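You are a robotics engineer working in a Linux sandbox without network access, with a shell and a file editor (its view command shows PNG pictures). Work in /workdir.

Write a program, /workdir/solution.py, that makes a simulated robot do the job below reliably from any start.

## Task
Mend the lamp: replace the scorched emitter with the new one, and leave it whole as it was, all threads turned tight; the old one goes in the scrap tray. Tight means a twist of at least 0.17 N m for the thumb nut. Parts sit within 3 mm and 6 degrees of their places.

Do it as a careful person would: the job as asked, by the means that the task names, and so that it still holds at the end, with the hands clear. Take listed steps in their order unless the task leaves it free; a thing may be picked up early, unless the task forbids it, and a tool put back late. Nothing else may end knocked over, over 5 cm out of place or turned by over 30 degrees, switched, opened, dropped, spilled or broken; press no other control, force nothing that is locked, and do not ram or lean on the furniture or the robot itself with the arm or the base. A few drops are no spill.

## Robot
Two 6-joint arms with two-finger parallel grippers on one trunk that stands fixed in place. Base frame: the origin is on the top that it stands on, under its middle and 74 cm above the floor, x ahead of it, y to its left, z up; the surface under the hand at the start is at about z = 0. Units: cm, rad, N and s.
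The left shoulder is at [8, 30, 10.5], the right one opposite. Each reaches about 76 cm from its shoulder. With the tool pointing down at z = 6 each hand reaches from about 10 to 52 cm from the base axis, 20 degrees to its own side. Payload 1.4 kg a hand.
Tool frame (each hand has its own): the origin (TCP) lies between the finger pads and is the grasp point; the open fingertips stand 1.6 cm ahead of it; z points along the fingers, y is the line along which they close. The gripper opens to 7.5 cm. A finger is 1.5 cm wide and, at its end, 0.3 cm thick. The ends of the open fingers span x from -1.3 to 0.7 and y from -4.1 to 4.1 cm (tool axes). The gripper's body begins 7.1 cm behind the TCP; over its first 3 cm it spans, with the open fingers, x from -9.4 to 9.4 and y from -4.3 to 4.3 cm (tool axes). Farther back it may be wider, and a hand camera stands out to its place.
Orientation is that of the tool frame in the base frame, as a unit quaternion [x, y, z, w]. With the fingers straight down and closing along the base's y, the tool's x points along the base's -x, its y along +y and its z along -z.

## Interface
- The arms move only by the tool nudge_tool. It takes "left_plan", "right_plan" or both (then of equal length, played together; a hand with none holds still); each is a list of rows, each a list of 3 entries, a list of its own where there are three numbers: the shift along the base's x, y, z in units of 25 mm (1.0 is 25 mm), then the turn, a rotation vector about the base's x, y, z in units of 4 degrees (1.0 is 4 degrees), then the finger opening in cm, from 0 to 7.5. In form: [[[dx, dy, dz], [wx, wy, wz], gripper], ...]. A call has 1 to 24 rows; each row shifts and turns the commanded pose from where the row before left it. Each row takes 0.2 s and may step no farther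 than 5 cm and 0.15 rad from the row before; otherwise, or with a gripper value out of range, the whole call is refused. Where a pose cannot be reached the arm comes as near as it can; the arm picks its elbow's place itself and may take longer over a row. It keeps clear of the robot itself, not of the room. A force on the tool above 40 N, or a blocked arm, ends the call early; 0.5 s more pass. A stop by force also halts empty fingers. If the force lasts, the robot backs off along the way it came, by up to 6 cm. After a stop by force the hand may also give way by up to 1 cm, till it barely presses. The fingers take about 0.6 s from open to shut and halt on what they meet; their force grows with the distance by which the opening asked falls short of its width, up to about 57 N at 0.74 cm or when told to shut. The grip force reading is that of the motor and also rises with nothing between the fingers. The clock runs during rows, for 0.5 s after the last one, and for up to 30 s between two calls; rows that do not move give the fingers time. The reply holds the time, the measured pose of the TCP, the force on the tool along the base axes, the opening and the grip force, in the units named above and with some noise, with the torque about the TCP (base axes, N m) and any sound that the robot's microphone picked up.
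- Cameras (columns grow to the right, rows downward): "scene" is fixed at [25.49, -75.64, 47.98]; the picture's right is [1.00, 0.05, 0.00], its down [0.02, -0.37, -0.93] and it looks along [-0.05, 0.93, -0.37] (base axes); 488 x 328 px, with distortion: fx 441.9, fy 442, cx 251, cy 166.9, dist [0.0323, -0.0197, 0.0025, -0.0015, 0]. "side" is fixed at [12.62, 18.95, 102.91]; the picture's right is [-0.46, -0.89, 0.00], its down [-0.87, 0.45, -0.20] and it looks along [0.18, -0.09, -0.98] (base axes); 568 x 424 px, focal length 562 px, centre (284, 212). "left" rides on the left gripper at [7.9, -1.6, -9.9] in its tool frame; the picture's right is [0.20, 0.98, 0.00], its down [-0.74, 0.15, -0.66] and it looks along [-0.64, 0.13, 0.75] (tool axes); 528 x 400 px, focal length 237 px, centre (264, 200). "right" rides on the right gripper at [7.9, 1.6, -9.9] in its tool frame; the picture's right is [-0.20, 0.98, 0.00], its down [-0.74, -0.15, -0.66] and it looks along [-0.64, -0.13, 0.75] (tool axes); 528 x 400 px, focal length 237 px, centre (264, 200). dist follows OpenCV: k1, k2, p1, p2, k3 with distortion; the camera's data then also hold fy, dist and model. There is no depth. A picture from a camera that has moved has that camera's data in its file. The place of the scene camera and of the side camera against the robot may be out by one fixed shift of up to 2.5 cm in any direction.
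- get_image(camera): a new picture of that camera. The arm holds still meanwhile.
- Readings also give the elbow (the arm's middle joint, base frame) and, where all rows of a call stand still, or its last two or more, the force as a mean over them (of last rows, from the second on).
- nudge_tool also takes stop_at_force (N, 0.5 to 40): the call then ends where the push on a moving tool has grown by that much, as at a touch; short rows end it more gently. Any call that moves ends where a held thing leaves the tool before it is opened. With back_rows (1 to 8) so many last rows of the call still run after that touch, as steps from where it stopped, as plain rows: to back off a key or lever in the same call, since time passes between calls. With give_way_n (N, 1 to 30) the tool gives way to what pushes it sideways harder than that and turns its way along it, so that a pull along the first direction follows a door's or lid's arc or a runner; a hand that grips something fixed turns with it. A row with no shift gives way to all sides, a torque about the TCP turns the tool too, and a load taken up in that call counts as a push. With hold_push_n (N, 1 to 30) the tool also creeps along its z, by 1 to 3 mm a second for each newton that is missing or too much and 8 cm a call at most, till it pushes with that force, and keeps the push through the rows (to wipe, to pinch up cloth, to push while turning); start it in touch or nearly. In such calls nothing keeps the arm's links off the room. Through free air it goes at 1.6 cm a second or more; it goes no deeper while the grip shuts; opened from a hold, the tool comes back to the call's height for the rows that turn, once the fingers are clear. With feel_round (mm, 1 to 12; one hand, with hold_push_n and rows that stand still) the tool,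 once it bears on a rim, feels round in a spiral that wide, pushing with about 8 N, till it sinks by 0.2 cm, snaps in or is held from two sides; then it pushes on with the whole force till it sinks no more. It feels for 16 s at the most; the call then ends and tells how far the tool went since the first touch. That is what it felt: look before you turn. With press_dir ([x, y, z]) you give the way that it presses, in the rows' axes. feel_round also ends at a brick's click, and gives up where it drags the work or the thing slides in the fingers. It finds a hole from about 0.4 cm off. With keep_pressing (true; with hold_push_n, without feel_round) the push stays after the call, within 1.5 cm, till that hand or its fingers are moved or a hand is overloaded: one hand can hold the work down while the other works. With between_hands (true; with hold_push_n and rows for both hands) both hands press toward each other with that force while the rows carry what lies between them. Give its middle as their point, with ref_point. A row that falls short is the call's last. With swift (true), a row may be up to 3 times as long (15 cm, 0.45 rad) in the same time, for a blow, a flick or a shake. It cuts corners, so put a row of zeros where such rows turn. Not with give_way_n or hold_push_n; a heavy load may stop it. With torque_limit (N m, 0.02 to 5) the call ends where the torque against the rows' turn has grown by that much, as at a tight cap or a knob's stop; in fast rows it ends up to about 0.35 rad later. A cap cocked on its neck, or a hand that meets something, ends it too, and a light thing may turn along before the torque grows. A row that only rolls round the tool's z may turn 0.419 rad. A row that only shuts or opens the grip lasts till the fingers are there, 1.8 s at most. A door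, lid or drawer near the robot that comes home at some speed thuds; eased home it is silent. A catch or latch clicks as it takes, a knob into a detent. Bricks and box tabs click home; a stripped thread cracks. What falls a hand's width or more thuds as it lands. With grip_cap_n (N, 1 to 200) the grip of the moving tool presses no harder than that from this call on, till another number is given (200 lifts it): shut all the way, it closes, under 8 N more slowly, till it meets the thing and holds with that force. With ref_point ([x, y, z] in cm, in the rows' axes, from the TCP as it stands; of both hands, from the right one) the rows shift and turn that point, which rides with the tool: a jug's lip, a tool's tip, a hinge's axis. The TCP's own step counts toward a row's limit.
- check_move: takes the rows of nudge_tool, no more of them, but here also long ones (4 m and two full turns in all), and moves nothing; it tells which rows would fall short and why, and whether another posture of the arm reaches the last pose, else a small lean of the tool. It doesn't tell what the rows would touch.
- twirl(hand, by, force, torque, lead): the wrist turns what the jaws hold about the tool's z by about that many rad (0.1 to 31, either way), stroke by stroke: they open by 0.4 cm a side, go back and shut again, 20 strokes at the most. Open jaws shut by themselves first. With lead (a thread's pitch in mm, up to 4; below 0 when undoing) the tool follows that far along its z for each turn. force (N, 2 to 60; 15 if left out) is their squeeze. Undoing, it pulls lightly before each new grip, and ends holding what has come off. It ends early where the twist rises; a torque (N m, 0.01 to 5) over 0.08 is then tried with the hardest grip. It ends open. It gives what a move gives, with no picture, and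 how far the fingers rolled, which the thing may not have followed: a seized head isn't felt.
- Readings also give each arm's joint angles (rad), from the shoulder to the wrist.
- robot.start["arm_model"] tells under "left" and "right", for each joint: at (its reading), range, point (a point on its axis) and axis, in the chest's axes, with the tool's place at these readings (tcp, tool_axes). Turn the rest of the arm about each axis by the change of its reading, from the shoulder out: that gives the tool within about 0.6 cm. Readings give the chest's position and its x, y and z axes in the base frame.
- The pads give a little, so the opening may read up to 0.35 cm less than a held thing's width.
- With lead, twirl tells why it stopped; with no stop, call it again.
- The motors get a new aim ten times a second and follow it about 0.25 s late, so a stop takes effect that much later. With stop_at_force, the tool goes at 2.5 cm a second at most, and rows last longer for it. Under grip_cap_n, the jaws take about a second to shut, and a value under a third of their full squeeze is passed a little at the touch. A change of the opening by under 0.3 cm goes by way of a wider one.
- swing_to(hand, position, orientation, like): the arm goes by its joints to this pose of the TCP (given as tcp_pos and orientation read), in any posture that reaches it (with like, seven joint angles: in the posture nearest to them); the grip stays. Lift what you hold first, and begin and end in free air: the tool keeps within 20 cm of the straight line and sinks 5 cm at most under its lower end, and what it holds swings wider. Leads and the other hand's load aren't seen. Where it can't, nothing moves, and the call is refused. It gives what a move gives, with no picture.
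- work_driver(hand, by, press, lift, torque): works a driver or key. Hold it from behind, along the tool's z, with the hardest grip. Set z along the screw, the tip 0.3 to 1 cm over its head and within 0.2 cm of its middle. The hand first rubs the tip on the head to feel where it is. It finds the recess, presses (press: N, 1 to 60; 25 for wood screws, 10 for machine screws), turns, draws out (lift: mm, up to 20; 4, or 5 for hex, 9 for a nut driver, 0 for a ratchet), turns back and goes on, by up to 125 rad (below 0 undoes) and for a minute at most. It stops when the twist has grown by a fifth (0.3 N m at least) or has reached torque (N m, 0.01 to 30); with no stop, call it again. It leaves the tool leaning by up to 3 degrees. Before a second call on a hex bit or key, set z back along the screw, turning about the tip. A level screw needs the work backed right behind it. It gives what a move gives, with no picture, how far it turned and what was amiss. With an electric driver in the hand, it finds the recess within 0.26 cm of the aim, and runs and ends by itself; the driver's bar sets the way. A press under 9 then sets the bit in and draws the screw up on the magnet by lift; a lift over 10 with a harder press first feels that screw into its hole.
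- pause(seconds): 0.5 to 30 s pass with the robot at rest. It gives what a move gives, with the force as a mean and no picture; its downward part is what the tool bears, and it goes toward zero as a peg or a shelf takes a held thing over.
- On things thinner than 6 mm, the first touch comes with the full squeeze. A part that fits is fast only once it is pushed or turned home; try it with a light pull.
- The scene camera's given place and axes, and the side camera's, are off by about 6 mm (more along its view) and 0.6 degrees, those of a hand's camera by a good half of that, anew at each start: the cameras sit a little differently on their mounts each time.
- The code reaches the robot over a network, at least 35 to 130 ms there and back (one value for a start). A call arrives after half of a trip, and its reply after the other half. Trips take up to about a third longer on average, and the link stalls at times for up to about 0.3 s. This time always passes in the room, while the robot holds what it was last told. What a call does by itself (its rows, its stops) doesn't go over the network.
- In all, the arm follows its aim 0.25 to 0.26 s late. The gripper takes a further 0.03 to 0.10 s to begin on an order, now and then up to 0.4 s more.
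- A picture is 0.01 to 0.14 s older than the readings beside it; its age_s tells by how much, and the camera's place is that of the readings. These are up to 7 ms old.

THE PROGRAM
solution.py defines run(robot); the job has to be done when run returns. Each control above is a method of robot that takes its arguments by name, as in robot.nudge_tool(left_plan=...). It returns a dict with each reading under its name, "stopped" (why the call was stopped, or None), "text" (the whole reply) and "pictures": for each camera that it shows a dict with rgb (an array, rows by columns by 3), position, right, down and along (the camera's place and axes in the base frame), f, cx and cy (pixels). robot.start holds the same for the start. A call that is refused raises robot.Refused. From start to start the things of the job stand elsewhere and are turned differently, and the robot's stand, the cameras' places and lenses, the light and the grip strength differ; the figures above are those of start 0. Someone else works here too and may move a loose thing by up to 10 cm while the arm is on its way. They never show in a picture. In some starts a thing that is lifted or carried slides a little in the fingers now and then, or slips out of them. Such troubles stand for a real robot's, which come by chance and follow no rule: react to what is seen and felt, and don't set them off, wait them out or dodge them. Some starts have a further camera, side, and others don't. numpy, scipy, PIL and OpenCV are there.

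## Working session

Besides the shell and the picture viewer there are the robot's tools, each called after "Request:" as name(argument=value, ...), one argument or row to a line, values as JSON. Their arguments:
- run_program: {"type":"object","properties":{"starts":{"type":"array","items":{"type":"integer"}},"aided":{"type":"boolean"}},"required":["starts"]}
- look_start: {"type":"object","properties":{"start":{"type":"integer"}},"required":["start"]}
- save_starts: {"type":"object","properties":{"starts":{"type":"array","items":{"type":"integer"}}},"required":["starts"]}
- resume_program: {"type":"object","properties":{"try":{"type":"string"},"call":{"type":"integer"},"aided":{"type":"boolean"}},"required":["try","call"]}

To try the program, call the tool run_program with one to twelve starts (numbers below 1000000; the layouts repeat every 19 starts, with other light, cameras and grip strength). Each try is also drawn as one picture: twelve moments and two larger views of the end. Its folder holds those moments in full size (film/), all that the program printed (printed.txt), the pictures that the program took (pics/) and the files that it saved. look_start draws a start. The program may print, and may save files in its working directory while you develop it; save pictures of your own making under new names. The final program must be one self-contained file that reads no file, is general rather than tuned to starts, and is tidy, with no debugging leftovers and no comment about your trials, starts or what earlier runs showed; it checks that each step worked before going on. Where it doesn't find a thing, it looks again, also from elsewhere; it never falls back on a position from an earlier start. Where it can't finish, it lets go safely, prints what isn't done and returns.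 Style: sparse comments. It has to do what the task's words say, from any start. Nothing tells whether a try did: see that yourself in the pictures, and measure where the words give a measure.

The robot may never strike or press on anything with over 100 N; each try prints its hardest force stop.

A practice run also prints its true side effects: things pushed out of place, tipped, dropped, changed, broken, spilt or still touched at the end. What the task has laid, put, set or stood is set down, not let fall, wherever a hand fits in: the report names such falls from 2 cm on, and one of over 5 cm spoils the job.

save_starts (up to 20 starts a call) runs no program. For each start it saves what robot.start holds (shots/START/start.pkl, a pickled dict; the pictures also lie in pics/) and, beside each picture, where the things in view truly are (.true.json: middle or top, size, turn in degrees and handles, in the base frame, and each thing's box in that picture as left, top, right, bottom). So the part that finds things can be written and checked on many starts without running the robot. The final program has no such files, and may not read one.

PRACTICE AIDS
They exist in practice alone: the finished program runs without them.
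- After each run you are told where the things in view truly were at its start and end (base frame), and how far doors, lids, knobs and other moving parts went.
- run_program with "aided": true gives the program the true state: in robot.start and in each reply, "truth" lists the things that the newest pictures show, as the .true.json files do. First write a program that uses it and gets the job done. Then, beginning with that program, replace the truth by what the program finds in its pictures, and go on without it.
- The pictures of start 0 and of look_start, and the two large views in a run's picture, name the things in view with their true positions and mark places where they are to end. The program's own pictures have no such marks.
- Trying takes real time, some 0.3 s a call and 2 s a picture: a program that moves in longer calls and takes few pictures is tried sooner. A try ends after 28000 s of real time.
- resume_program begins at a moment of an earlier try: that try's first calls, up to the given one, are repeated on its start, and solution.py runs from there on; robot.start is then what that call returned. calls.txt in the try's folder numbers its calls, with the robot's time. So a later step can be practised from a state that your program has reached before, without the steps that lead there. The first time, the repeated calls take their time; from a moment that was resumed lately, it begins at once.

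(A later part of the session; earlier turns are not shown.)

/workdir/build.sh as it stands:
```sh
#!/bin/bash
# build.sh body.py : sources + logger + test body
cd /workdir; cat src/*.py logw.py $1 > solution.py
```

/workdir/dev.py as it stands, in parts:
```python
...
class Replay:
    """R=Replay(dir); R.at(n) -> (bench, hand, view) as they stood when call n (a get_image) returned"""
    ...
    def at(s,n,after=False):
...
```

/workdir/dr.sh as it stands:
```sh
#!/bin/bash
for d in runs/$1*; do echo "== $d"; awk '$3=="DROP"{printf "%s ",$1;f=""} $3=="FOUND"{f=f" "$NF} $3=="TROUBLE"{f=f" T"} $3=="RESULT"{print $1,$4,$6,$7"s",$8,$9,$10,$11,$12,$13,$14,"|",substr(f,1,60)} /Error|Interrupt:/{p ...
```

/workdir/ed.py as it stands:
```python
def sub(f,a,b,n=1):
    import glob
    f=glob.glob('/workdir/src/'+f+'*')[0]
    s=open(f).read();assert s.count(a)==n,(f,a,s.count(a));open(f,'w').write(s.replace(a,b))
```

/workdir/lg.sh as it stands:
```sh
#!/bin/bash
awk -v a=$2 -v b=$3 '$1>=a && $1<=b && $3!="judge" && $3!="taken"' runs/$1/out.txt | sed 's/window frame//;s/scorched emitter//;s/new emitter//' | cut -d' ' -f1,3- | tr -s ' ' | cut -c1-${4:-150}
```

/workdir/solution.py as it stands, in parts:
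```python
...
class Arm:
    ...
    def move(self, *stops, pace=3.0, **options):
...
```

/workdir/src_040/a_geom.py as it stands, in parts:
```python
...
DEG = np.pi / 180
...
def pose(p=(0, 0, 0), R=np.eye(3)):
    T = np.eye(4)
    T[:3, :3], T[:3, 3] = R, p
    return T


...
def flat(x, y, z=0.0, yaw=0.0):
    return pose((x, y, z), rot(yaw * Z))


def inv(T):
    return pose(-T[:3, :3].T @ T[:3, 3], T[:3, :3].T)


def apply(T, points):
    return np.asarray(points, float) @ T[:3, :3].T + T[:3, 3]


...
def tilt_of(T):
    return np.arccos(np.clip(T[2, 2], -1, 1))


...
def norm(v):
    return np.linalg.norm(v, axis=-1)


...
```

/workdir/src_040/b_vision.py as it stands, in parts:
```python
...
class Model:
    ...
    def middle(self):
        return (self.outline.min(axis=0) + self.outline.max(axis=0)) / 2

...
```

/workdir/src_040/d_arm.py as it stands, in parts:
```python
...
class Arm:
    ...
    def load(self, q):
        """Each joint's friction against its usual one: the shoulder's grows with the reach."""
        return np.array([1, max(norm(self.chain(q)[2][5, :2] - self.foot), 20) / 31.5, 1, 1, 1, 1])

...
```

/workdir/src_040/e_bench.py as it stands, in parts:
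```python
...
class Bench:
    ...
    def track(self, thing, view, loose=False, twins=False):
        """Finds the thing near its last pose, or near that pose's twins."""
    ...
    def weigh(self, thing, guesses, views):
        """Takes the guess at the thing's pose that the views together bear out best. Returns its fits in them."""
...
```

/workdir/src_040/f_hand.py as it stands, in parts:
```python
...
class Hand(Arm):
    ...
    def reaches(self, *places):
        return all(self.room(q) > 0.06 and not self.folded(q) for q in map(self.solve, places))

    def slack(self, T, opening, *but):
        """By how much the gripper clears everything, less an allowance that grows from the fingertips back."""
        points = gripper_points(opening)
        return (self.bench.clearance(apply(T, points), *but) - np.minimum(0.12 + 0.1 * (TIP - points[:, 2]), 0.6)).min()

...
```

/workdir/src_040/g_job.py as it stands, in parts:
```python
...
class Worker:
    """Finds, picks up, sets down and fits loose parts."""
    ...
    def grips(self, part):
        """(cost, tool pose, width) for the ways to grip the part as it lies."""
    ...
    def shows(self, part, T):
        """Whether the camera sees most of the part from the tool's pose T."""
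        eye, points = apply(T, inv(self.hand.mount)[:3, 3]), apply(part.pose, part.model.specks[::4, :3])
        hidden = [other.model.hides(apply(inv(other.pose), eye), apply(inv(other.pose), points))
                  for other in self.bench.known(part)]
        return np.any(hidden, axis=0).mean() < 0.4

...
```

Request:
run_program(
  starts=[333,334,335,336,337,338,339,340,341,342],
  aided=true,
)

```text
start 333: the program ran to its end; ended at 1091 s after 518 calls; force stops 0; side effects: none; picture: runs/040_start333/film.png
truly, at the start (base frame, cm): new emitter middle [18.1, -0.6, 0.6], turned 56.0 degrees; window frame middle [28.8, -5.5, 6.7], turned -90.0 degrees; thumb nut middle [28.8, -2.1, 7.9], turned -90.0 degrees; thumb nut middle [28.8, -8.9, 7.9], turned -90.0 degrees; scorched emitter middle [28.8, -5.5, 5.6], turned -90.0 degrees; lamp scrap top [23.1, -20.2, 0.4], turned -175.0 degrees; scrap tray middle [23.1, -20.2, 1.5], turned -175.0 degrees; leaflet middle [58.1, 4.6, 13.3], turned -95.0 degrees
truly, at the end (base frame, cm): new emitter middle [40.4, -25.4, 0.6], turned 24.0 degrees; window frame middle [30.6, -37.1, 0.5], turned -145.0 degrees; thumb nut middle [34.6, -19.4, 0.8], turned -158.0 degrees; thumb nut middle [18.6, -7.8, 0.8], turned 34.0 degrees; scorched emitter middle [22.8, -20.4, 1.0], turned -102.0 degrees; lamp scrap top [23.1, -20.2, 0.4], turned -175.0 degrees; scrap tray middle [23.1, -20.2, 1.5], turned -175.0 degrees

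start 334: the program ran to its end; ended at 1581 s after 632 calls; force stops 0; side effects: none; picture: runs/040_start334/film.png
truly, at the start (base frame, cm): new emitter middle [39.0, 28.8, 0.6], turned 58.0 degrees; window frame middle [33.8, 19.5, 6.7], turned -90.0 degrees; thumb nut middle [33.8, 22.9, 7.9], turned -90.0 degrees; thumb nut middle [33.8, 16.1, 7.9], turned -90.0 degrees; scorched emitter middle [33.8, 19.5, 5.6], turned -90.0 degrees; dosing tip middle [40.8, -35.3, 2.6], turned -90.0 degrees; dosing tip middle [40.8, -39.5, 2.6], turned -90.0 degrees; check valve middle [30.8, -34.5, 1.5], turned -90.0 degrees; tip board middle [40.8, -39.5, 0.9], turned -90.0 degrees; check valve middle [31.4, -39.5, 1.5], turned -90.0 degrees; dosing tip middle [40.8, -43.7, 2.6], turned -90.0 degrees; check valve middle [30.8, -44.5, 1.5], turned -90.0 degrees; scrap tray middle [34.8, -9.5, 1.5], turned -90.0 degrees; leaflet middle [64.6, 17.8, 13.3], turned -82.0 degrees; leaflet middle [62.7, -62.5, 13.3], turned -90.0 degrees
truly, at the end (base frame, cm): new emitter middle [28.7, 43.8, 0.6], turned 33.0 degrees; window frame middle [22.3, 3.8, 0.5], turned 52.0 degrees; thumb nut middle [34.5, 33.7, 0.8], turned 21.0 degrees; thumb nut middle [31.7, -11.3, 1.6], turned -72.0 degrees; scorched emitter middle [34.8, -9.4, 1.0], turned -72.0 degrees; lamp scrap top [34.8, -9.6, 0.4], turned -90.0 degrees; check valve middle [31.4, -39.5, 1.5], turned -90.0 degrees; check valve middle [30.8, -44.5, 1.5], turned -90.0 degrees; check valve middle [30.8, -34.5, 1.5], turned -90.0 degrees; scrap tray middle [34.8, -9.6, 1.5], turned -90.0 degrees; dosing tip middle [40.8, -39.5, 2.6], turned -90.0 degrees; dosing tip middle [40.8, -43.7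, 2.6], turned -90.0 degrees; dosing tip middle [40.8, -35.3, 2.6], turned -90.0 degrees; tip board middle [40.8, -39.5, 0.9], turned -90.0 degrees; leaflet middle [62.7, -62.5, 13.3], turned -90.0 degrees; leaflet middle [64.6, 17.8, 13.3], turned -82.0 degrees

start 335: the program ran to its end; ended at 1068 s after 518 calls; force stops 0; side effects: none; picture: runs/040_start335/film.png
truly, at the start (base frame, cm): new emitter middle [20.5, 9.3, 0.6], turned 152.0 degrees; window frame middle [28.8, -5.5, 6.7], turned -90.0 degrees; thumb nut middle [28.8, -2.1, 7.9], turned -90.0 degrees; thumb nut middle [28.8, -8.9, 7.9], turned -90.0 degrees; scorched emitter middle [28.8, -5.5, 5.6], turned -90.0 degrees; lamp scrap top [29.8, -34.5, 0.4], turned -90.0 degrees; scrap tray middle [29.8, -34.5, 1.5], turned -90.0 degrees; leaflet middle [51.9, -3.0, 13.3], turned -88.0 degrees; check valve middle [26.4, -64.5, 1.5], turned -90.0 degrees; check valve middle [25.8, -69.5, 1.5], turned -90.0 degrees
truly, at the end (base frame, cm): new emitter middle [24.6, -19.6, 0.6], turned 157.0 degrees; window frame middle [14.5, -12.0, 0.5], turned 160.0 degrees; thumb nut middle [34.6, -19.5, 0.8], turned 52.0 degrees; thumb nut middle [34.8, -33.4, 1.2], turned -146.0 degrees; scorched emitter middle [29.4, -34.6, 1.0], turned -123.0 degrees; lamp scrap top [29.8, -34.5, 0.4], turned -90.0 degrees; scrap tray middle [29.8, -34.5, 1.5], turned -90.0 degrees; leaflet middle [51.9, -3.0, 13.3], turned -88.0 degrees

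start 336: the program ran to its end; ended at 1099 s after 554 calls; force stops 0; side effects: none; picture: runs/040_start336/film.png
truly, at the start (base frame, cm): new emitter middle [39.5, 4.0, 0.6], turned 105.0 degrees; window frame middle [33.8, 19.5, 6.7], turned -90.0 degrees; thumb nut middle [33.8, 22.9, 7.9], turned -90.0 degrees; thumb nut middle [33.8, 16.1, 7.9], turned -90.0 degrees; scorched emitter middle [33.8, 19.5, 5.6], turned -90.0 degrees; lamp scrap top [34.8, -9.5, 0.4], turned -90.0 degrees; dosing tip middle [40.8, -35.3, 2.6], turned -90.0 degrees; dosing tip middle [40.8, -39.5, 2.6], turned -90.0 degrees; check valve middle [30.8, -34.5, 1.5], turned -90.0 degrees; leaflet middle [55.8, 28.7, 13.3], turned -89.0 degrees; tip board middle [40.8, -39.5, 0.9], turned -90.0 degrees; check valve middle [31.4, -39.5, 1.5], turned -90.0 degrees; dosing tip middle [40.8, -43.7, 2.6], turned -90.0 degrees; check valve middle [30.8, -44.5, 1.5], turned -90.0 degrees; scrap tray middle [34.8, -9.5, 1.5], turned -90.0 degrees; leaflet middle [62.7, -62.5, 13.3], turned -90.0 degrees
truly, at the end (base frame, cm): new emitter middle [38.8, 15.5, 1.1], turned -179.0 degrees; window frame middle [32.3, 37.7, 0.5], turned -53.0 degrees; thumb nut middle [22.2, 18.0, 0.8], turned -67.0 degrees; thumb nut middle [22.3, 10.1, 0.8], turned 120.0 degrees; scorched emitter middle [32.7, -8.5, 1.0], turned -59.0 degrees; lamp scrap top [33.0, -9.4, 0.4], turned -97.0 degrees; check valve middle [31.4, -39.5, 1.5], turned -90.0 degrees; check valve middle [30.8, -34.5, 1.5], turned -90.0 degrees; check valve middle [30.8, -44.5, 1.5], turned -90.0 degrees; dosing tip middle [40.8, -39.5, 2.6], turned -90.0 degrees; dosing tip middle [40.8, -35.3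, 2.6], turned -90.0 degrees; dosing tip middle [40.8, -43.7, 2.6], turned -90.0 degrees; tip board middle [40.8, -39.5, 0.9], turned -90.0 degrees; leaflet middle [56.5, 28.9, 13.3], turned -87.0 degrees; scrap tray middle [33.0, -9.4, 1.5], turned -97.0 degrees; leaflet middle [62.7, -62.5, 13.3], turned -90.0 degrees

start 337: the program ran to its end; ended at 1506 s after 582 calls; force stops 0; side effects: none; picture: runs/040_start337/film.png
truly, at the start (base frame, cm): new emitter middle [21.7, 15.6, 0.6], turned -114.0 degrees; window frame middle [33.8, 19.5, 6.7], turned -90.0 degrees; thumb nut middle [33.8, 22.9, 7.9], turned -90.0 degrees; thumb nut middle [33.8, 16.1, 7.9], turned -90.0 degrees; scorched emitter middle [33.8, 19.5, 5.6], turned -90.0 degrees; lamp scrap top [31.7, -7.3, 0.4], turned -170.0 degrees; dosing tip middle [40.8, -35.3, 2.6], turned -90.0 degrees; dosing tip middle [40.8, -39.5, 2.6], turned -90.0 degrees; check valve middle [30.8, -34.5, 1.5], turned -90.0 degrees; tip board middle [40.8, -39.5, 0.9], turned -90.0 degrees; check valve middle [31.4, -39.5, 1.5], turned -90.0 degrees; dosing tip middle [40.8, -43.7, 2.6], turned -90.0 degrees; leaflet middle [54.5, 18.2, 13.3], turned -93.0 degrees; check valve middle [30.8, -44.5, 1.5], turned -90.0 degrees; scrap tray middle [31.7, -7.3, 1.5], turned -170.0 degrees; leaflet middle [62.7, -62.5, 13.3], turned -90.0 degrees
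truly, at the end (base frame, cm): new emitter middle [37.1, 42.7, 0.6], turned -107.0 degrees; window frame middle [19.4, 18.5, 0.5], turned -23.0 degrees; thumb nut middle [29.0, -11.0, 1.2], turned -14.0 degrees; thumb nut middle [21.8, 6.8, 0.8], turned 28.0 degrees; scorched emitter middle [31.3, -7.3, 1.0], turned -95.0 degrees; lamp scrap top [31.7, -7.4, 0.4], turned -169.0 degrees; check valve middle [31.4, -39.5, 1.5], turned -90.0 degrees; check valve middle [30.8, -44.5, 1.5], turned -90.0 degrees; check valve middle [30.8, -34.5, 1.5], turned -90.0 degrees; dosing tip middle [40.8, -39.5, 2.6], turned -90.0 degrees; dosing tip middle [40.8, -43.7, 2.6], turned -90.0 degrees; dosing tip middle [40.8, -35.3, 2.6], turned -90.0 degrees; tip board middle [40.8, -39.5, 0.9], turned -90.0 degrees; scrap tray middle [31.7, -7.4, 1.5], turned -169.0 degrees; leaflet middle [55.1, 18.1, 13.3], turned -93.0 degrees; leaflet middle [62.7, -62.5, 13.3], turned -90.0 degrees

start 338: the program ran to its end; ended at 981 s after 427 calls; force stops 0; side effects: none; picture: runs/040_start338/film.png
truly, at the start (base frame, cm): new emitter middle [21.4, -9.8, 0.6], turned -14.0 degrees; window frame middle [33.8, -10.5, 6.7], turned -90.0 degrees; thumb nut middle [33.8, -7.1, 7.9], turned -90.0 degrees; thumb nut middle [33.8, -13.9, 7.9], turned -90.0 degrees; scorched emitter middle [33.8, -10.5, 5.6], turned -90.0 degrees; lamp scrap top [26.6, -25.8, 0.4], turned 173.0 degrees; scrap tray middle [26.6, -25.8, 1.5], turned 173.0 degrees; leaflet middle [53.1, -2.2, 13.3], turned -80.0 degrees; check valve middle [31.4, -69.5, 1.5], turned -90.0 degrees
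truly, at the end (base frame, cm): new emitter middle [40.5, -34.8, 0.6], turned 8.0 degrees; window frame middle [26.8, -29.9, 2.2], turned 173.0 degrees; thumb nut middle [22.0, -9.3, 0.8], turned 16.0 degrees; thumb nut middle [38.3, -25.1, 0.8], turned -12.0 degrees; scorched emitter middle [26.3, -25.6, 1.0], turned -100.0 degrees; lamp scrap top [26.7, -26.0, 0.4], turned 173.0 degrees; scrap tray middle [26.7, -26.0, 1.5], turned 173.0 degrees; leaflet middle [53.1, -2.2, 13.3], turned -80.0 degrees; check valve middle [30.8, -64.5, 1.5], turned -90.0 degrees; dosing tip middle [40.8, -65.3, 2.6], turned -90.0 degrees; check valve middle [31.4, -69.5, 1.5], turned -90.0 degrees; dosing tip middle [40.8, -69.5, 2.6], turned -90.0 degrees

start 339: the program ran to its end; ended at 1429 s after 688 calls; force stops 0; side effects: none; picture: runs/040_start339/film.png
truly, at the start (base frame, cm): new emitter middle [35.4, -3.4, 0.6], turned -17.0 degrees; window frame middle [28.8, -5.5, 6.7], turned -90.0 degrees; thumb nut middle [28.8, -2.1, 7.9], turned -90.0 degrees; thumb nut middle [28.8, -8.9, 7.9], turned -90.0 degrees; scorched emitter middle [28.8, -5.5, 5.6], turned -90.0 degrees; lamp scrap top [34.5, -24.7, 0.4], turned -162.0 degrees; scrap tray middle [34.5, -24.7, 1.5], turned -162.0 degrees; dosing tip middle [35.8, -60.3, 2.6], turned -90.0 degrees; leaflet middle [58.6, -0.4, 13.3], turned -103.0 degrees; check valve middle [25.8, -59.5, 1.5], turned -90.0 degrees; tip board middle [35.8, -64.5, 0.9], turned -90.0 degrees; check valve middle [26.4, -64.5, 1.5], turned -90.0 degrees
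truly, at the end (base frame, cm): new emitter middle [38.7, -10.1, 0.6], turned 66.0 degrees; window frame middle [32.8, -41.8, 0.5], turned -136.0 degrees; thumb nut middle [18.7, -12.3, 0.8], turned 65.0 degrees; thumb nut middle [18.6, -4.3, 0.8], turned 6.0 degrees; scorched emitter middle [34.2, -24.5, 1.0], turned -119.0 degrees; scrap tray middle [34.7, -24.3, 1.5], turned -163.0 degrees; dosing tip middle [35.8, -60.3, 2.6], turned -90.0 degrees; check valve middle [25.8, -59.5, 1.5], turned -90.0 degrees; tip board middle [35.8, -64.5, 0.9], turned -90.0 degrees; check valve middle [26.4, -64.5, 1.5], turned -90.0 degrees

start 340: the program ran to its end; ended at 1023 s after 515 calls; force stops 0; side effects: none; picture: runs/040_start340/film.png
truly, at the start (base frame, cm): new emitter middle [42.2, 15.2, 0.6], turned -5.0 degrees; window frame middle [33.8, 19.5, 6.7], turned -90.0 degrees; thumb nut middle [33.8, 22.9, 7.9], turned -90.0 degrees; thumb nut middle [33.8, 16.1, 7.9], turned -90.0 degrees; scorched emitter middle [33.8, 19.5, 5.6], turned -90.0 degrees; lamp scrap top [34.8, -9.5, 0.4], turned -90.0 degrees; dosing tip middle [40.8, -35.3, 2.6], turned -90.0 degrees; dosing tip middle [40.8, -39.5, 2.6], turned -90.0 degrees; check valve middle [30.8, -34.5, 1.5], turned -90.0 degrees; tip board middle [40.8, -39.5, 0.9], turned -90.0 degrees; check valve middle [31.4, -39.5, 1.5], turned -90.0 degrees; dosing tip middle [40.8, -43.7, 2.6], turned -90.0 degrees; check valve middle [30.8, -44.5, 1.5], turned -90.0 degrees; leaflet middle [63.5, 27.6, 13.3], turned -96.0 degrees; scrap tray middle [34.8, -9.5, 1.5], turned -90.0 degrees; leaflet middle [62.7, -62.5, 13.3], turned -90.0 degrees
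truly, at the end (base frame, cm): new emitter middle [22.4, 19.8, 0.6], turned -64.0 degrees; window frame middle [26.8, 43.6, 0.5], turned -165.0 degrees; thumb nut middle [32.6, 33.6, 0.8], turned -26.0 degrees; thumb nut middle [22.4, 9.9, 0.8], turned -9.0 degrees; scorched emitter middle [31.2, -7.8, 1.0], turned 64.0 degrees; lamp scrap top [34.7, -9.4, 0.4], turned -90.0 degrees; check valve middle [31.4, -39.5, 1.5], turned -90.0 degrees; check valve middle [30.8, -34.5, 1.5], turned -90.0 degrees; check valve middle [30.8, -44.5, 1.5], turned -90.0 degrees; dosing tip middle [40.8, -39.5, 2.6], turned -90.0 degrees; dosing tip middle [40.8, -35.3, 2.6], turned -90.0 degrees; dosing tip middle [40.8, -43.7, 2.6], turned -90.0 degrees; tip board middle [40.8, -39.5, 0.9], turned -90.0 degrees; scrap tray middle [34.7, -9.4, 1.5], turned -90.0 degrees; leaflet middle [63.5, 27.6, 13.3], turned -96.0 degrees; leaflet middle [62.7, -62.5, 13.3], turned -90.0 degrees

start 341: the program ran to its end; ended at 957 s after 450 calls; force stops 0; side effects: none; picture: runs/040_start341/film.png
truly, at the start (base frame, cm): new emitter middle [23.4, -16.1, 0.6], turned 137.0 degrees; window frame middle [28.8, -5.5, 6.7], turned -90.0 degrees; thumb nut middle [28.8, -2.1, 7.9], turned -90.0 degrees; thumb nut middle [28.8, -8.9, 7.9], turned -90.0 degrees; scorched emitter middle [28.8, -5.5, 5.6], turned -90.0 degrees; lamp scrap top [35.7, -22.6, 0.4], turned -14.0 degrees; scrap tray middle [35.7, -22.6, 1.5], turned -14.0 degrees; leaflet middle [54.3, -0.8, 13.3], turned -88.0 degrees; dosing tip middle [35.8, -60.3, 2.6], turned -90.0 degrees; check valve middle [25.8, -59.5, 1.5], turned -90.0 degrees; dosing tip middle [35.8, -64.5, 2.6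], turned -90.0 degrees; tip board middle [35.8, -64.5, 0.9], turned -90.0 degrees; check valve middle [26.4, -64.5, 1.5], turned -90.0 degrees; dosing tip middle [35.8, -68.7, 2.6], turned -90.0 degrees
truly, at the end (base frame, cm): new emitter middle [23.7, -19.9, 0.6], turned 63.0 degrees; window frame middle [29.8, -37.6, 0.5], turned 16.0 degrees; thumb nut middle [39.5, -19.5, 1.2], turned 127.0 degrees; thumb nut middle [19.8, -4.4, 0.8], turned 63.0 degrees; scorched emitter middle [35.6, -22.4, 2.2], turned -149.0 degrees; lamp scrap top [35.7, -22.4, 0.4], turned -14.0 degrees; scrap tray middle [35.7, -22.4, 1.5], turned -14.0 degrees; check valve middle [25.8, -59.5, 1.5], turned -90.0 degrees; dosing tip middle [35.8, -60.3, 2.6], turned -90.0 degrees; check valve middle [26.4, -64.5, 1.5], turned -90.0 degrees; dosing tip middle [35.8, -64.5, 2.6], turned -90.0 degrees; tip board middle [35.8, -64.5, 0.9], turned -90.0 degrees; dosing tip middle [35.8, -68.7, 2.6], turned -90.0 degrees; leaflet middle [54.3, -0.8, 13.3], turned -88.0 degrees

start 342: the program ran to its end; ended at 1461 s after 663 calls; force stops 0; side effects: none; picture: runs/040_start342/film.png
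truly, at the start (base frame, cm): new emitter middle [20.9, 11.8, 0.6], turned 94.0 degrees; window frame middle [33.8, 19.5, 6.7], turned -90.0 degrees; thumb nut middle [33.8, 22.9, 7.9], turned -90.0 degrees; thumb nut middle [33.8, 16.1, 7.9], turned -90.0 degrees; scorched emitter middle [33.8, 19.5, 5.6], turned -90.0 degrees; dosing tip middle [40.8, -35.3, 2.6], turned -90.0 degrees; dosing tip middle [40.8, -39.5, 2.6], turned -90.0 degrees; check valve middle [30.8, -34.5, 1.5], turned -90.0 degrees; tip board middle [40.8, -39.5, 0.9], turned -90.0 degrees; check valve middle [31.4, -39.5, 1.5], turned -90.0 degrees; dosing tip middle [40.8, -43.7, 2.6], turned -90.0 degrees; check valve middle [30.8, -44.5, 1.5], turned -90.0 degrees; leaflet middle [62.5, 28.1, 13.3], turned -74.0 degrees; scrap tray middle [34.8, -9.5, 1.5], turned -90.0 degrees; leaflet middle [62.7, -62.5, 13.3], turned -90.0 degrees
truly, at the end (base frame, cm): new emitter middle [28.9, 4.5, 0.6], turned 116.0 degrees; window frame middle [33.5, -7.5, 1.9], turned 5.0 degrees; thumb nut middle [23.0, 12.7, 0.8], turned 4.0 degrees; thumb nut middle [34.7, 34.4, 0.8], turned 102.0 degrees; scorched emitter middle [34.7, -9.3, 1.0], turned -15.0 degrees; lamp scrap top [34.8, -9.5, 0.4], turned -90.0 degrees; scrap tray middle [34.8, -9.5, 1.5], turned -90.0 degrees; check valve middle [31.4, -39.5, 1.5], turned -90.0 degrees; check valve middle [30.8, -34.5, 1.5], turned -90.0 degrees; check valve middle [30.8, -44.5, 1.5], turned -90.0 degrees; dosing tip middle [40.8, -39.5, 2.6], turned -90.0 degrees; dosing tip middle [40.8, -35.3, 2.6], turned -90.0 degrees; dosing tip middle [40.8, -43.7, 2.6], turned -90.0 degrees; tip board middle [40.8, -39.5, 0.9], turned -90.0 degrees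; leaflet middle [62.7, -62.5, 13.3], turned -90.0 degrees
```

```bash
cd /workdir; ./dr.sh 040; grep -h ' shove ' runs/040*/out.txt | wc -l
```

```text
== runs/040_start333
161 186 ok frame 55s | 1
190 218 ok frame 61s | 6
222 250 ok frame 54s | 19
268 287 ok emitter 37s | 0
301 313 ok emitter 25s | 0
331 392 ok nut 182s | 0 0 T 0 T 0 T 0
409 419 ok nut 25s | 0
438 481 ok frame 82s | 0 T 0
485 512 ok frame 56s | 13
== runs/040_start334
155 185 ok frame 61s | 8
189 231 ok frame 79s | 34
236 282 ok frame 110s | 15
298 323 ok emitter 62s | 0
335 345 ok emitter 26s | 0
362 372 ok nut 20s | 0
392 542 FAIL nut 579s the thumb nut could not be gripped | 90 90 T T 47 T 90 T
556 581 ok frame 42s | 0
585 626 ok frame 68s | 11
== runs/040_start335
151 176 ok frame 52s | 17
180 207 ok frame 54s | 18
211 243 ok frame 70s | 23
264 281 ok emitter 35s | 180
293 321 ok emitter 50s | 0
341 402 ok nut 109s | 141
427 442 FAIL nut 65s the thumb nut could not be gripped | 180 T 180 T 180 T 180 T
456 481 ok frame 56s | 11
485 512 ok frame 57s | 11
== runs/040_start336
156 202 ok frame 82s | 16
205 235 ok frame 49s | 0
240 280 ok frame 64s | 0
296 FAIL emitter 22s the arm fell short | 0
308 FAIL emitter 16s the arm fell short | 0
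323 364 ok nut 92s | 90 0
383 415 ok nut 48s | 0
432 486 ok frame 120s | 5 5
490 548 ok frame 115s | 20 0
== runs/040_start337
161 189 ok frame 64s | 11
194 219 ok frame 48s | 0
224 276 ok frame 122s | 16
293 371 ok emitter 356s | 180 180 180 180 180 180 180 180 180 180 180
384 415 ok emitter 86s | 0 0
441 485 FAIL nut 138s the thumb nut could not be gripped | 30 T T 0 T 0 T
501 543 ok frame 84s | 11
547 576 ok frame 52s | 1
== runs/040_start338
145 172 ok frame 56s | 17
176 203 ok frame 56s | 0
207 232 ok frame 54s | 17
251 269 ok emitter 42s | 0
284 312 ok emitter 47s | 0
332 355 ok nut 42s | 0
374 386 ok nut 35s | 0
403 426 FAIL frame 125s the window frame could not be gripped | 17 T 14 T 16 T 18 T
== runs/040_start339
150 194 ok frame 99s | 20 0
198 227 ok frame 60s | 17
232 289 ok frame 144s | 35
307 331 ok emitter 61s | 23
345 355 ok emitter 27s | 0
373 560 ok nut 351s | 0 0 T 0 0 0 0 T 0
578 591 ok nut 28s | 0
613 650 ok frame 87s | 17 T 16
654 682 ok frame 53s | 11
== runs/040_start340
154 181 ok frame 57s | 5
185 208 ok frame 45s | 0
212 313 ok frame 167s | 0
330 336 ok emitter 22s | 0
353 365 ok emitter 24s | 0
382 409 ok nut 44s | 0
428 441 ok nut 24s | 0
458 483 ok frame 46s | 0
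486 509 ok frame 39s | 0
== runs/040_start341
150 181 ok frame 52s | 0
185 229 ok frame 78s | 17
233 258 ok frame 45s | 0
275 314 ok emitter 77s | 90
332 343 ok emitter 29s | 0
360 375 FAIL nut 65s the thumb nut could not be gripped | 180 T 180 T 180 T 180 T
389 414 ok frame 55s | 11
418 444 ok frame 49s | 0
== runs/040_start342
157 279 ok frame 198s | 0 T T 0 0
283 311 ok frame 48s | 0
315 355 ok frame 73s | 41
371 404 ok emitter 66s | 0
417 429 ok emitter 31s | 0
448 458 ok nut 20s | 0
475 485 ok nut 21s | 0
502 610 ok frame 171s | 0 0 T
615 662 FAIL frame 297s the window frame could not be gripped | 14 T 14 T 13 T 14 T
13
```

```bash
cd /workdir && ./lg.sh runs/040_start336 286 324 190 | grep -v 'judge\|miss' | head -40; grep -H ' shove ' runs/040*/out.txt | cut -c15-17,26-170
```

```text
336:437 870 shove window frame [43.15 19.51  1.13] [43.18 14.84  2.15] -1.61 0.0 0.5 [-0.06  9.9   0.  ]
337:297 682 shove scorched emitter [42.4  18.54  0.6 ] [41.98 15.05  1.9 ] -1.63 0.25 0.5 [0.04 3.9  0.  ]
337:303 708 shove scorched emitter [42.97 20.18  0.6 ] [42.54 16.65  1.9 ] -1.59 0.25 0.5 [0.04 3.9  0.  ]
337:309 737 shove scorched emitter [43.2  21.76  0.6 ] [42.77 18.24  1.9 ] -1.54 0.25 0.5 [0.04 3.9  0.  ]
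337:315 768 shove scorched emitter [43.35 23.37  0.6 ] [44.54 27.13  1.9 ] 1.49 0.25 0.5 [-1.53 -3.59  0.  ]
337:321 799 shove scorched emitter [43.03 21.93  0.6 ] [42.6  18.42  1.9 ] -1.54 0.25 0.5 [0.04 3.9  0.  ]
337:327 829 shove scorched emitter [43.23 23.43  0.6 ] [44.42 27.19  1.9 ] 1.5 0.25 0.5 [-1.53 -3.59  0.  ]
337:333 860 shove scorched emitter [42.81 22.07  0.6 ] [42.85 25.66  1.95] 1.79 0.0 0.5 [-0.04 -3.9   0.  ]
337:339 893 shove scorched emitter [42.98 20.16  0.6 ] [42.56 16.71  1.9 ] -1.59 0.25 0.5 [0.04 3.9  0.  ]
337:345 926 shove scorched emitter [43.39 21.77  0.6 ] [42.96 18.26  1.9 ] -1.54 0.25 0.5 [0.04 3.9  0.  ]
337:351 960 shove scorched emitter [43.59 23.37  0.6 ] [43.16 19.92  1.9 ] -1.5 0.25 0.5 [0.04 3.9  0.  ]
337:387 1056 shove new emitter [43.2  16.81  0.6 ] [42.78 12.98  1.9 ] -1.67 0.25 0.5 [0.08 6.9  0.  ]
339:463 1025 shove thumb nut [ 29.71 -22.47   2.55] [ 29.71 -22.47   4.16] 0.31 0.0 0.5 [2.12 2.12 0.  ]awk: fatal: cannot open file `runs/runs/040_start336/out.txt' for reading: No such file or directory
```

```bash
cd /workdir && cat moved.py | head -20; cat show.py; cat lg.sh
```

```text
# moved.py run : when did things that were not held move (aided runs)
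from dev import *
import sys
for d in sorted(glob.glob('runs/'+sys.argv[1]+'*')):
    L=load(d,pics=False);last={}
    for i,(n,k,o) in enumerate(L):
        for t in o.get('truth',[]) if n in('get_image','start') else []:
            if t['name'] in('leaflet','scrap tray') and t['centre'][1]>-55:
                c=np.array(t['centre']);p=last.get(t['name'])
                if p and norm(c-p[1])>0.25: print(d[-3:],t['name'],p[0],p[1],'->',i,c)
                last[t['name']]=(i,c)
from dev import *
import sys
# show.py scale cols run:call[,call..] ...
ims=[]
for a in sys.argv[3:]:
    run,calls=a.split(':');R=Replay(run)
    for n in map(int,calls.split(',')):
        n=min(R.shots,key=lambda s:abs(s-n));b,h,v=R.at(n,True)
        ims.append(overlay(v,[(t.model,v.world@t.pose,b.others(v,t)) for t in b.things if t.pose is not None],float(sys.argv[1]),label=f'{run} {n}'))
sheet(ims,int(sys.argv[2]))
#!/bin/bash
awk -v a=$2 -v b=$3 '$1>=a && $1<=b && $3!="judge" && $3!="taken"' runs/$1/out.txt | sed 's/window frame//;s/scorched emitter//;s/new emitter//' | cut -d' ' -f1,3- | tr -s ' ' | cut -c1-${4:-150}
```

```bash
cd /workdir && ./lg.sh 040_start336 284 324 190 | head -30; python3 moved.py 040; python3 show.py 1 3 040_start336:294,306 040_start335:431 040_start341:366 040_start337:484 040_start334:541 040_start338:425 040_start342:660 040_start337:320
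```

```text
286 grip 0.12 1.4 [35.21 19.61 6.82] -1.56 0.0
291 at [-0.02 -0.06 -0.01 -0.01 -0.1 0.3 ]
292 closed 3.59 3.6000000000000014
295 SAYS ["left hand out of reach, approached as far as the arm can: row 1 (row 1: the arm can't take that pose from this posture; short by 0.0 cm and 0.052 rad)"]
296 RESULT FAIL 22 the arm fell short
297 grip 0.16 1.4 [40.97 4.09 1.84] -1.31 0.06
301 at [ 0.22 0. 0.1 0.44 0.32 -0.15]
303 closed 3.55 3.6000000000000085
305 held [-0.02 -0.18 0.2 ] 2.9
307 SAYS ["left hand out of reach, approached as far as the arm can: row 1 (row 1: the arm can't take that pose from this posture; short by 0.0 cm and 0.052 rad)"]
308 RESULT FAIL 16 the arm fell short
309 grip thumb nut 0.09 1.4 [33.78 33.88 1.79] 0.16 0.0
315 at [ 0.12 0.1 0.04 0.19 0.11 -0. ]
316 closed 2.22 2.4599999999999973
318 held [-0.04 -0.01 0.17] 0.3
323 DROP thumb nut [33.89 -8.65 5.86]
336 scrap tray 171 [34.8 -9.5  1.5] -> 173 [33.  -9.4  1.5]
336 leaflet 507 [56.  28.8 13.3] -> 513 [56.5 28.9 13.3]
337 leaflet 287 [54.7 18.2 13.3] -> 294 [55.  18.2 13.3]
339 scrap tray 503 [ 34.6 -24.6   1.5] -> 508 [ 34.6 -24.3   1.5]
```

View /workdir/pics/o.png

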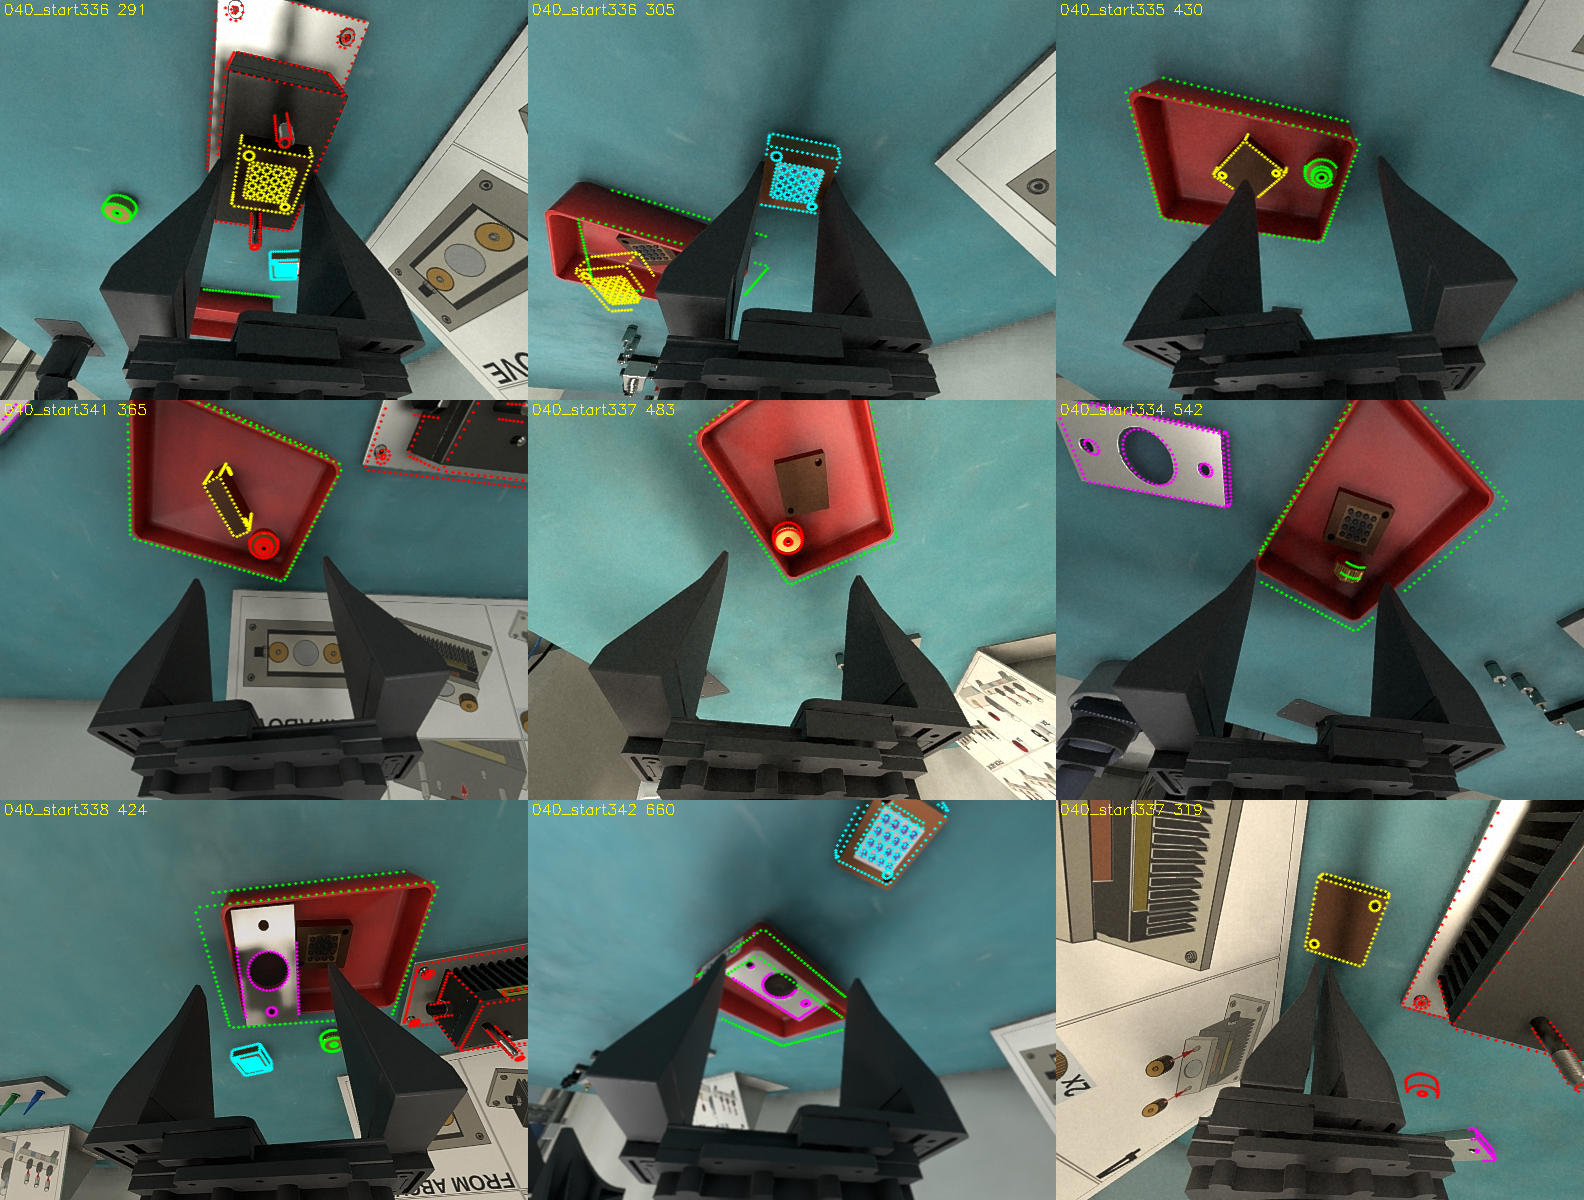

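```bash
cd /workdir && cat > y81.py <<'E'
from dev import *
import sys
np.set_printoptions(precision=2,suppress=True,legacy='1.25',linewidth=150)
for run,n in (('040_start335',430),('040_start341',365),('040_start337',483),('040_start334',542),('040_start338',424),('040_start342',660)):
    R=Replay(run);n=min(R.shots,key=lambda s:abs(s-n));b,h,v=R.at(n,True);w=Worker(h)
    t=min([b.frame]+b.nuts,key=lambda t:norm(t.middle()-b.tray.middle()));t.lost=False
    print(run,t.name,apply(inv(b.tray.pose),t.middle()),round(tilt_of(t.pose)/DEG),'old',b.old.lost,'tray',b.tray.pose[:2,3],[x['centre'] for x in R.L[n][2]['truth'] if x['name']=='scrap tray'])
    G=[(c,T,wd) for c,T,wd in w.grips(t)]
    for noold in (0,1):
        if noold: b.old.lost=True
        S=np.array([min(h.slack(T,wd+0.7,t),h.slack(T,wd,t)+0.1) for c,T,wd in G]);o=np.argsort(-S)[:600]
        r=[i for i in o if h.reaches(G[i][1])];s=[i for i in r if w.shows(t,G[i][1])]
        print('  noold',noold,'best',S[o[0]].round(2),'reach',r and S[r[0]].round(2),'shows',s and (S[s[0]].round(2),round(np.pi-tilt_of(G[s[0]][1]),2)))
E
python3 y81.py; cat > y82.py <<'E'
from dev import *
import sys
tot={}
for d in sorted(sum([glob.glob('runs/'+a+'*') for a in sys.argv[1:]],[])):
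    L=load(d,pics=False);prev=None;row={}
    for n,k,o in L:
        S=o.get('state')
        if not S or S['things'][1][0] is None: continue
        held=[x[3] for x in S['hands'].values() if x[3] is not None]
        if not held or held[0]==3: prev=None;continue
        p=S['things'][held[0]][0][:3,3]
        if prev is not None and norm(p-prev)>0.5:
            P=apply(inv(S['things'][1][0]),np.linspace(prev,p,40));over=(abs(P[:,:2])<(5.5,7)).all(1).mean();near=(abs(P[:,:2])<(8,9.5)).all(1).mean()
            key={2:'frame',4:'new'}.get(held[0],'nut');row[key]=row.get(key,0)+norm(p-prev)*np.array([1,over,near])
        prev=p
    for k in row: tot[k]=tot.get(k,0)+row[k]
    if any(v[1]>0 for v in row.values()): print(d[-3:],int(d[-3:])%19,{k:v.round().tolist() for k,v in row.items() if v[1]>0})
print({k:v.round().tolist() for k,v in tot.items()})
E
python3 y82.py 036 037 039
```

```text
040_start335 thumb nut [ 1.03 -4.99  1.11] 180 old False tray [ 28.84 -34.93] [[29.8, -34.5, 1.5]]
  noold 0 best 0.07 reach -0.26 shows (-0.26, 0.6)
  noold 1 best 0.07 reach -0.26 shows (-0.26, 0.6)
040_start341 thumb nut [-2.91 -3.86  1.11] 180 old False tray [ 35.79 -22.7 ] [[35.7, -22.4, 1.5]]
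  noold 0 best -0.17 reach -0.17 shows (-0.17, 0.6)
  noold 1 best 0.04 reach -0.03 shows (-0.06, 0.72)
040_start337 thumb nut [-3.17 -2.92  1.11] 0 old False tray [31.65 -7.93] [[31.7, -7.4, 1.5]]
  noold 0 best 0.52 reach 0.4 shows (0.4, 0.0)
  noold 1 best 0.52 reach 0.4 shows (0.4, 0.0)
040_start334 thumb nut [-2.01  3.21 -0.41] 90 old False tray [34.68 -9.21] [[34.8, -9.6, 1.5]]
  noold 0 best -0.36 reach -0.36 shows []
  noold 1 best -0.36 reach -0.36 shows []
040_start338 window frame [-1.03  2.89  0.67] 17 old False tray [ 25.68 -27.92] [[26.7, -26.0, 1.5]]
  noold 0 best -0.05 reach -0.06 shows []
  noold 1 best -0.05 reach -0.06 shows []
040_start342 window frame [1.89 1.36 0.65] 14 old False tray [35.9  -9.95] [[34.8, -9.5, 1.5]]
  noold 0 best -0.3 reach -0.32 shows (-0.32, 0.25)
  noold 1 best -0.3 reach -0.32 shows (-0.32, 0.25)
401 2 {'frame': [83.0, 15.0, 38.0]}
402 3 {'frame': [76.0, 8.0, 28.0]}
404 5 {'frame': [76.0, 23.0, 33.0]}
406 7 {'frame': [91.0, 20.0, 36.0]}
414 15 {'frame': [83.0, 9.0, 19.0]}
415 16 {'frame': [84.0, 8.0, 30.0]}
417 18 {'frame': [79.0, 11.0, 33.0]}
420 2 {'frame': [76.0, 21.0, 38.0]}
421 3 {'frame': [73.0, 3.0, 21.0]}
423 5 {'frame': [77.0, 23.0, 33.0]}
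{'nut': [2185.0, 0.0, 23.0], 'frame': [2050.0, 141.0, 323.0], 'new': [605.0, 0.0, 0.0]}
```

```bash
cd /workdir && cat > y83.py <<'E'
from dev import *
np.set_printoptions(precision=2,suppress=True,legacy='1.25',linewidth=150)
E=[]
for d in sorted(glob.glob('runs/040*'))[::2]+['runs/040_start338','runs/040_start342']:
    run=d[5:];R=Replay(run);groups=[];cur=[]
    for l in open(d+'/out.txt'):
        p=l.split()
        if len(p)>3 and p[2]=='confirm': cur.append(int(p[0]))
        if len(p)>3 and p[2]=='FOUND': groups.append(cur[-3:]);cur=[]
    for g in groups:
        first=max(s for s in R.shots if s<g[0]);V=[R.at(n)[2] for n in [first]+g];b,h,v=R.at(first)
        tr=[x for x in R.L[g[-1]][2]['truth'] if x['name']=='scrap tray']
        if not tr or norm(apply(inv(V[-1].world),(0,0,16))[:2]-tr[0]['centre'][:2])>14: continue
        c=np.array(tr[0]['centre'][:2]);T0=flat(*(c+(0.4,-0.4)),0,tr[0]['yaw']*DEG);b.tray.pose=T0
        for v in V[1:]: b.track(b.tray,v)
        e1=norm(b.tray.pose[:2,3]-c);b.tray.pose=T0
        for k in range(2,len(V)+1): b.weigh(b.tray,[b.tray.pose],V[:k])
        E.append((e1,norm(b.tray.pose[:2,3]-c)))
E=np.array(E);print(len(E),np.percentile(E,[50,75,90,100],axis=0).T)
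E
python3 y83.py
```

```text
62 [[0.87 1.15 1.35 1.53]
 [0.89 1.12 1.36 1.62]]
```

```bash
cd /workdir && cat > e10.py <<'E'
from ed import sub
sub('g_job','''                    hand.move(*(pose((part.middle() - before) * (1, 1, 0)) @ S for S in [hover] + stops), pace=0.8)
''','''                    *way, out = (pose((part.middle() - before) * (1, 1, 0)) @ S for S in [hover] + stops)
                    hand.move(*way, pace=0.8)
                    hand.move(out, pace=0.8)
''')
E
python3 e10.py && ./build.sh /dev/null && python3 -m py_compile solution.py
```

```text
(no output)
```

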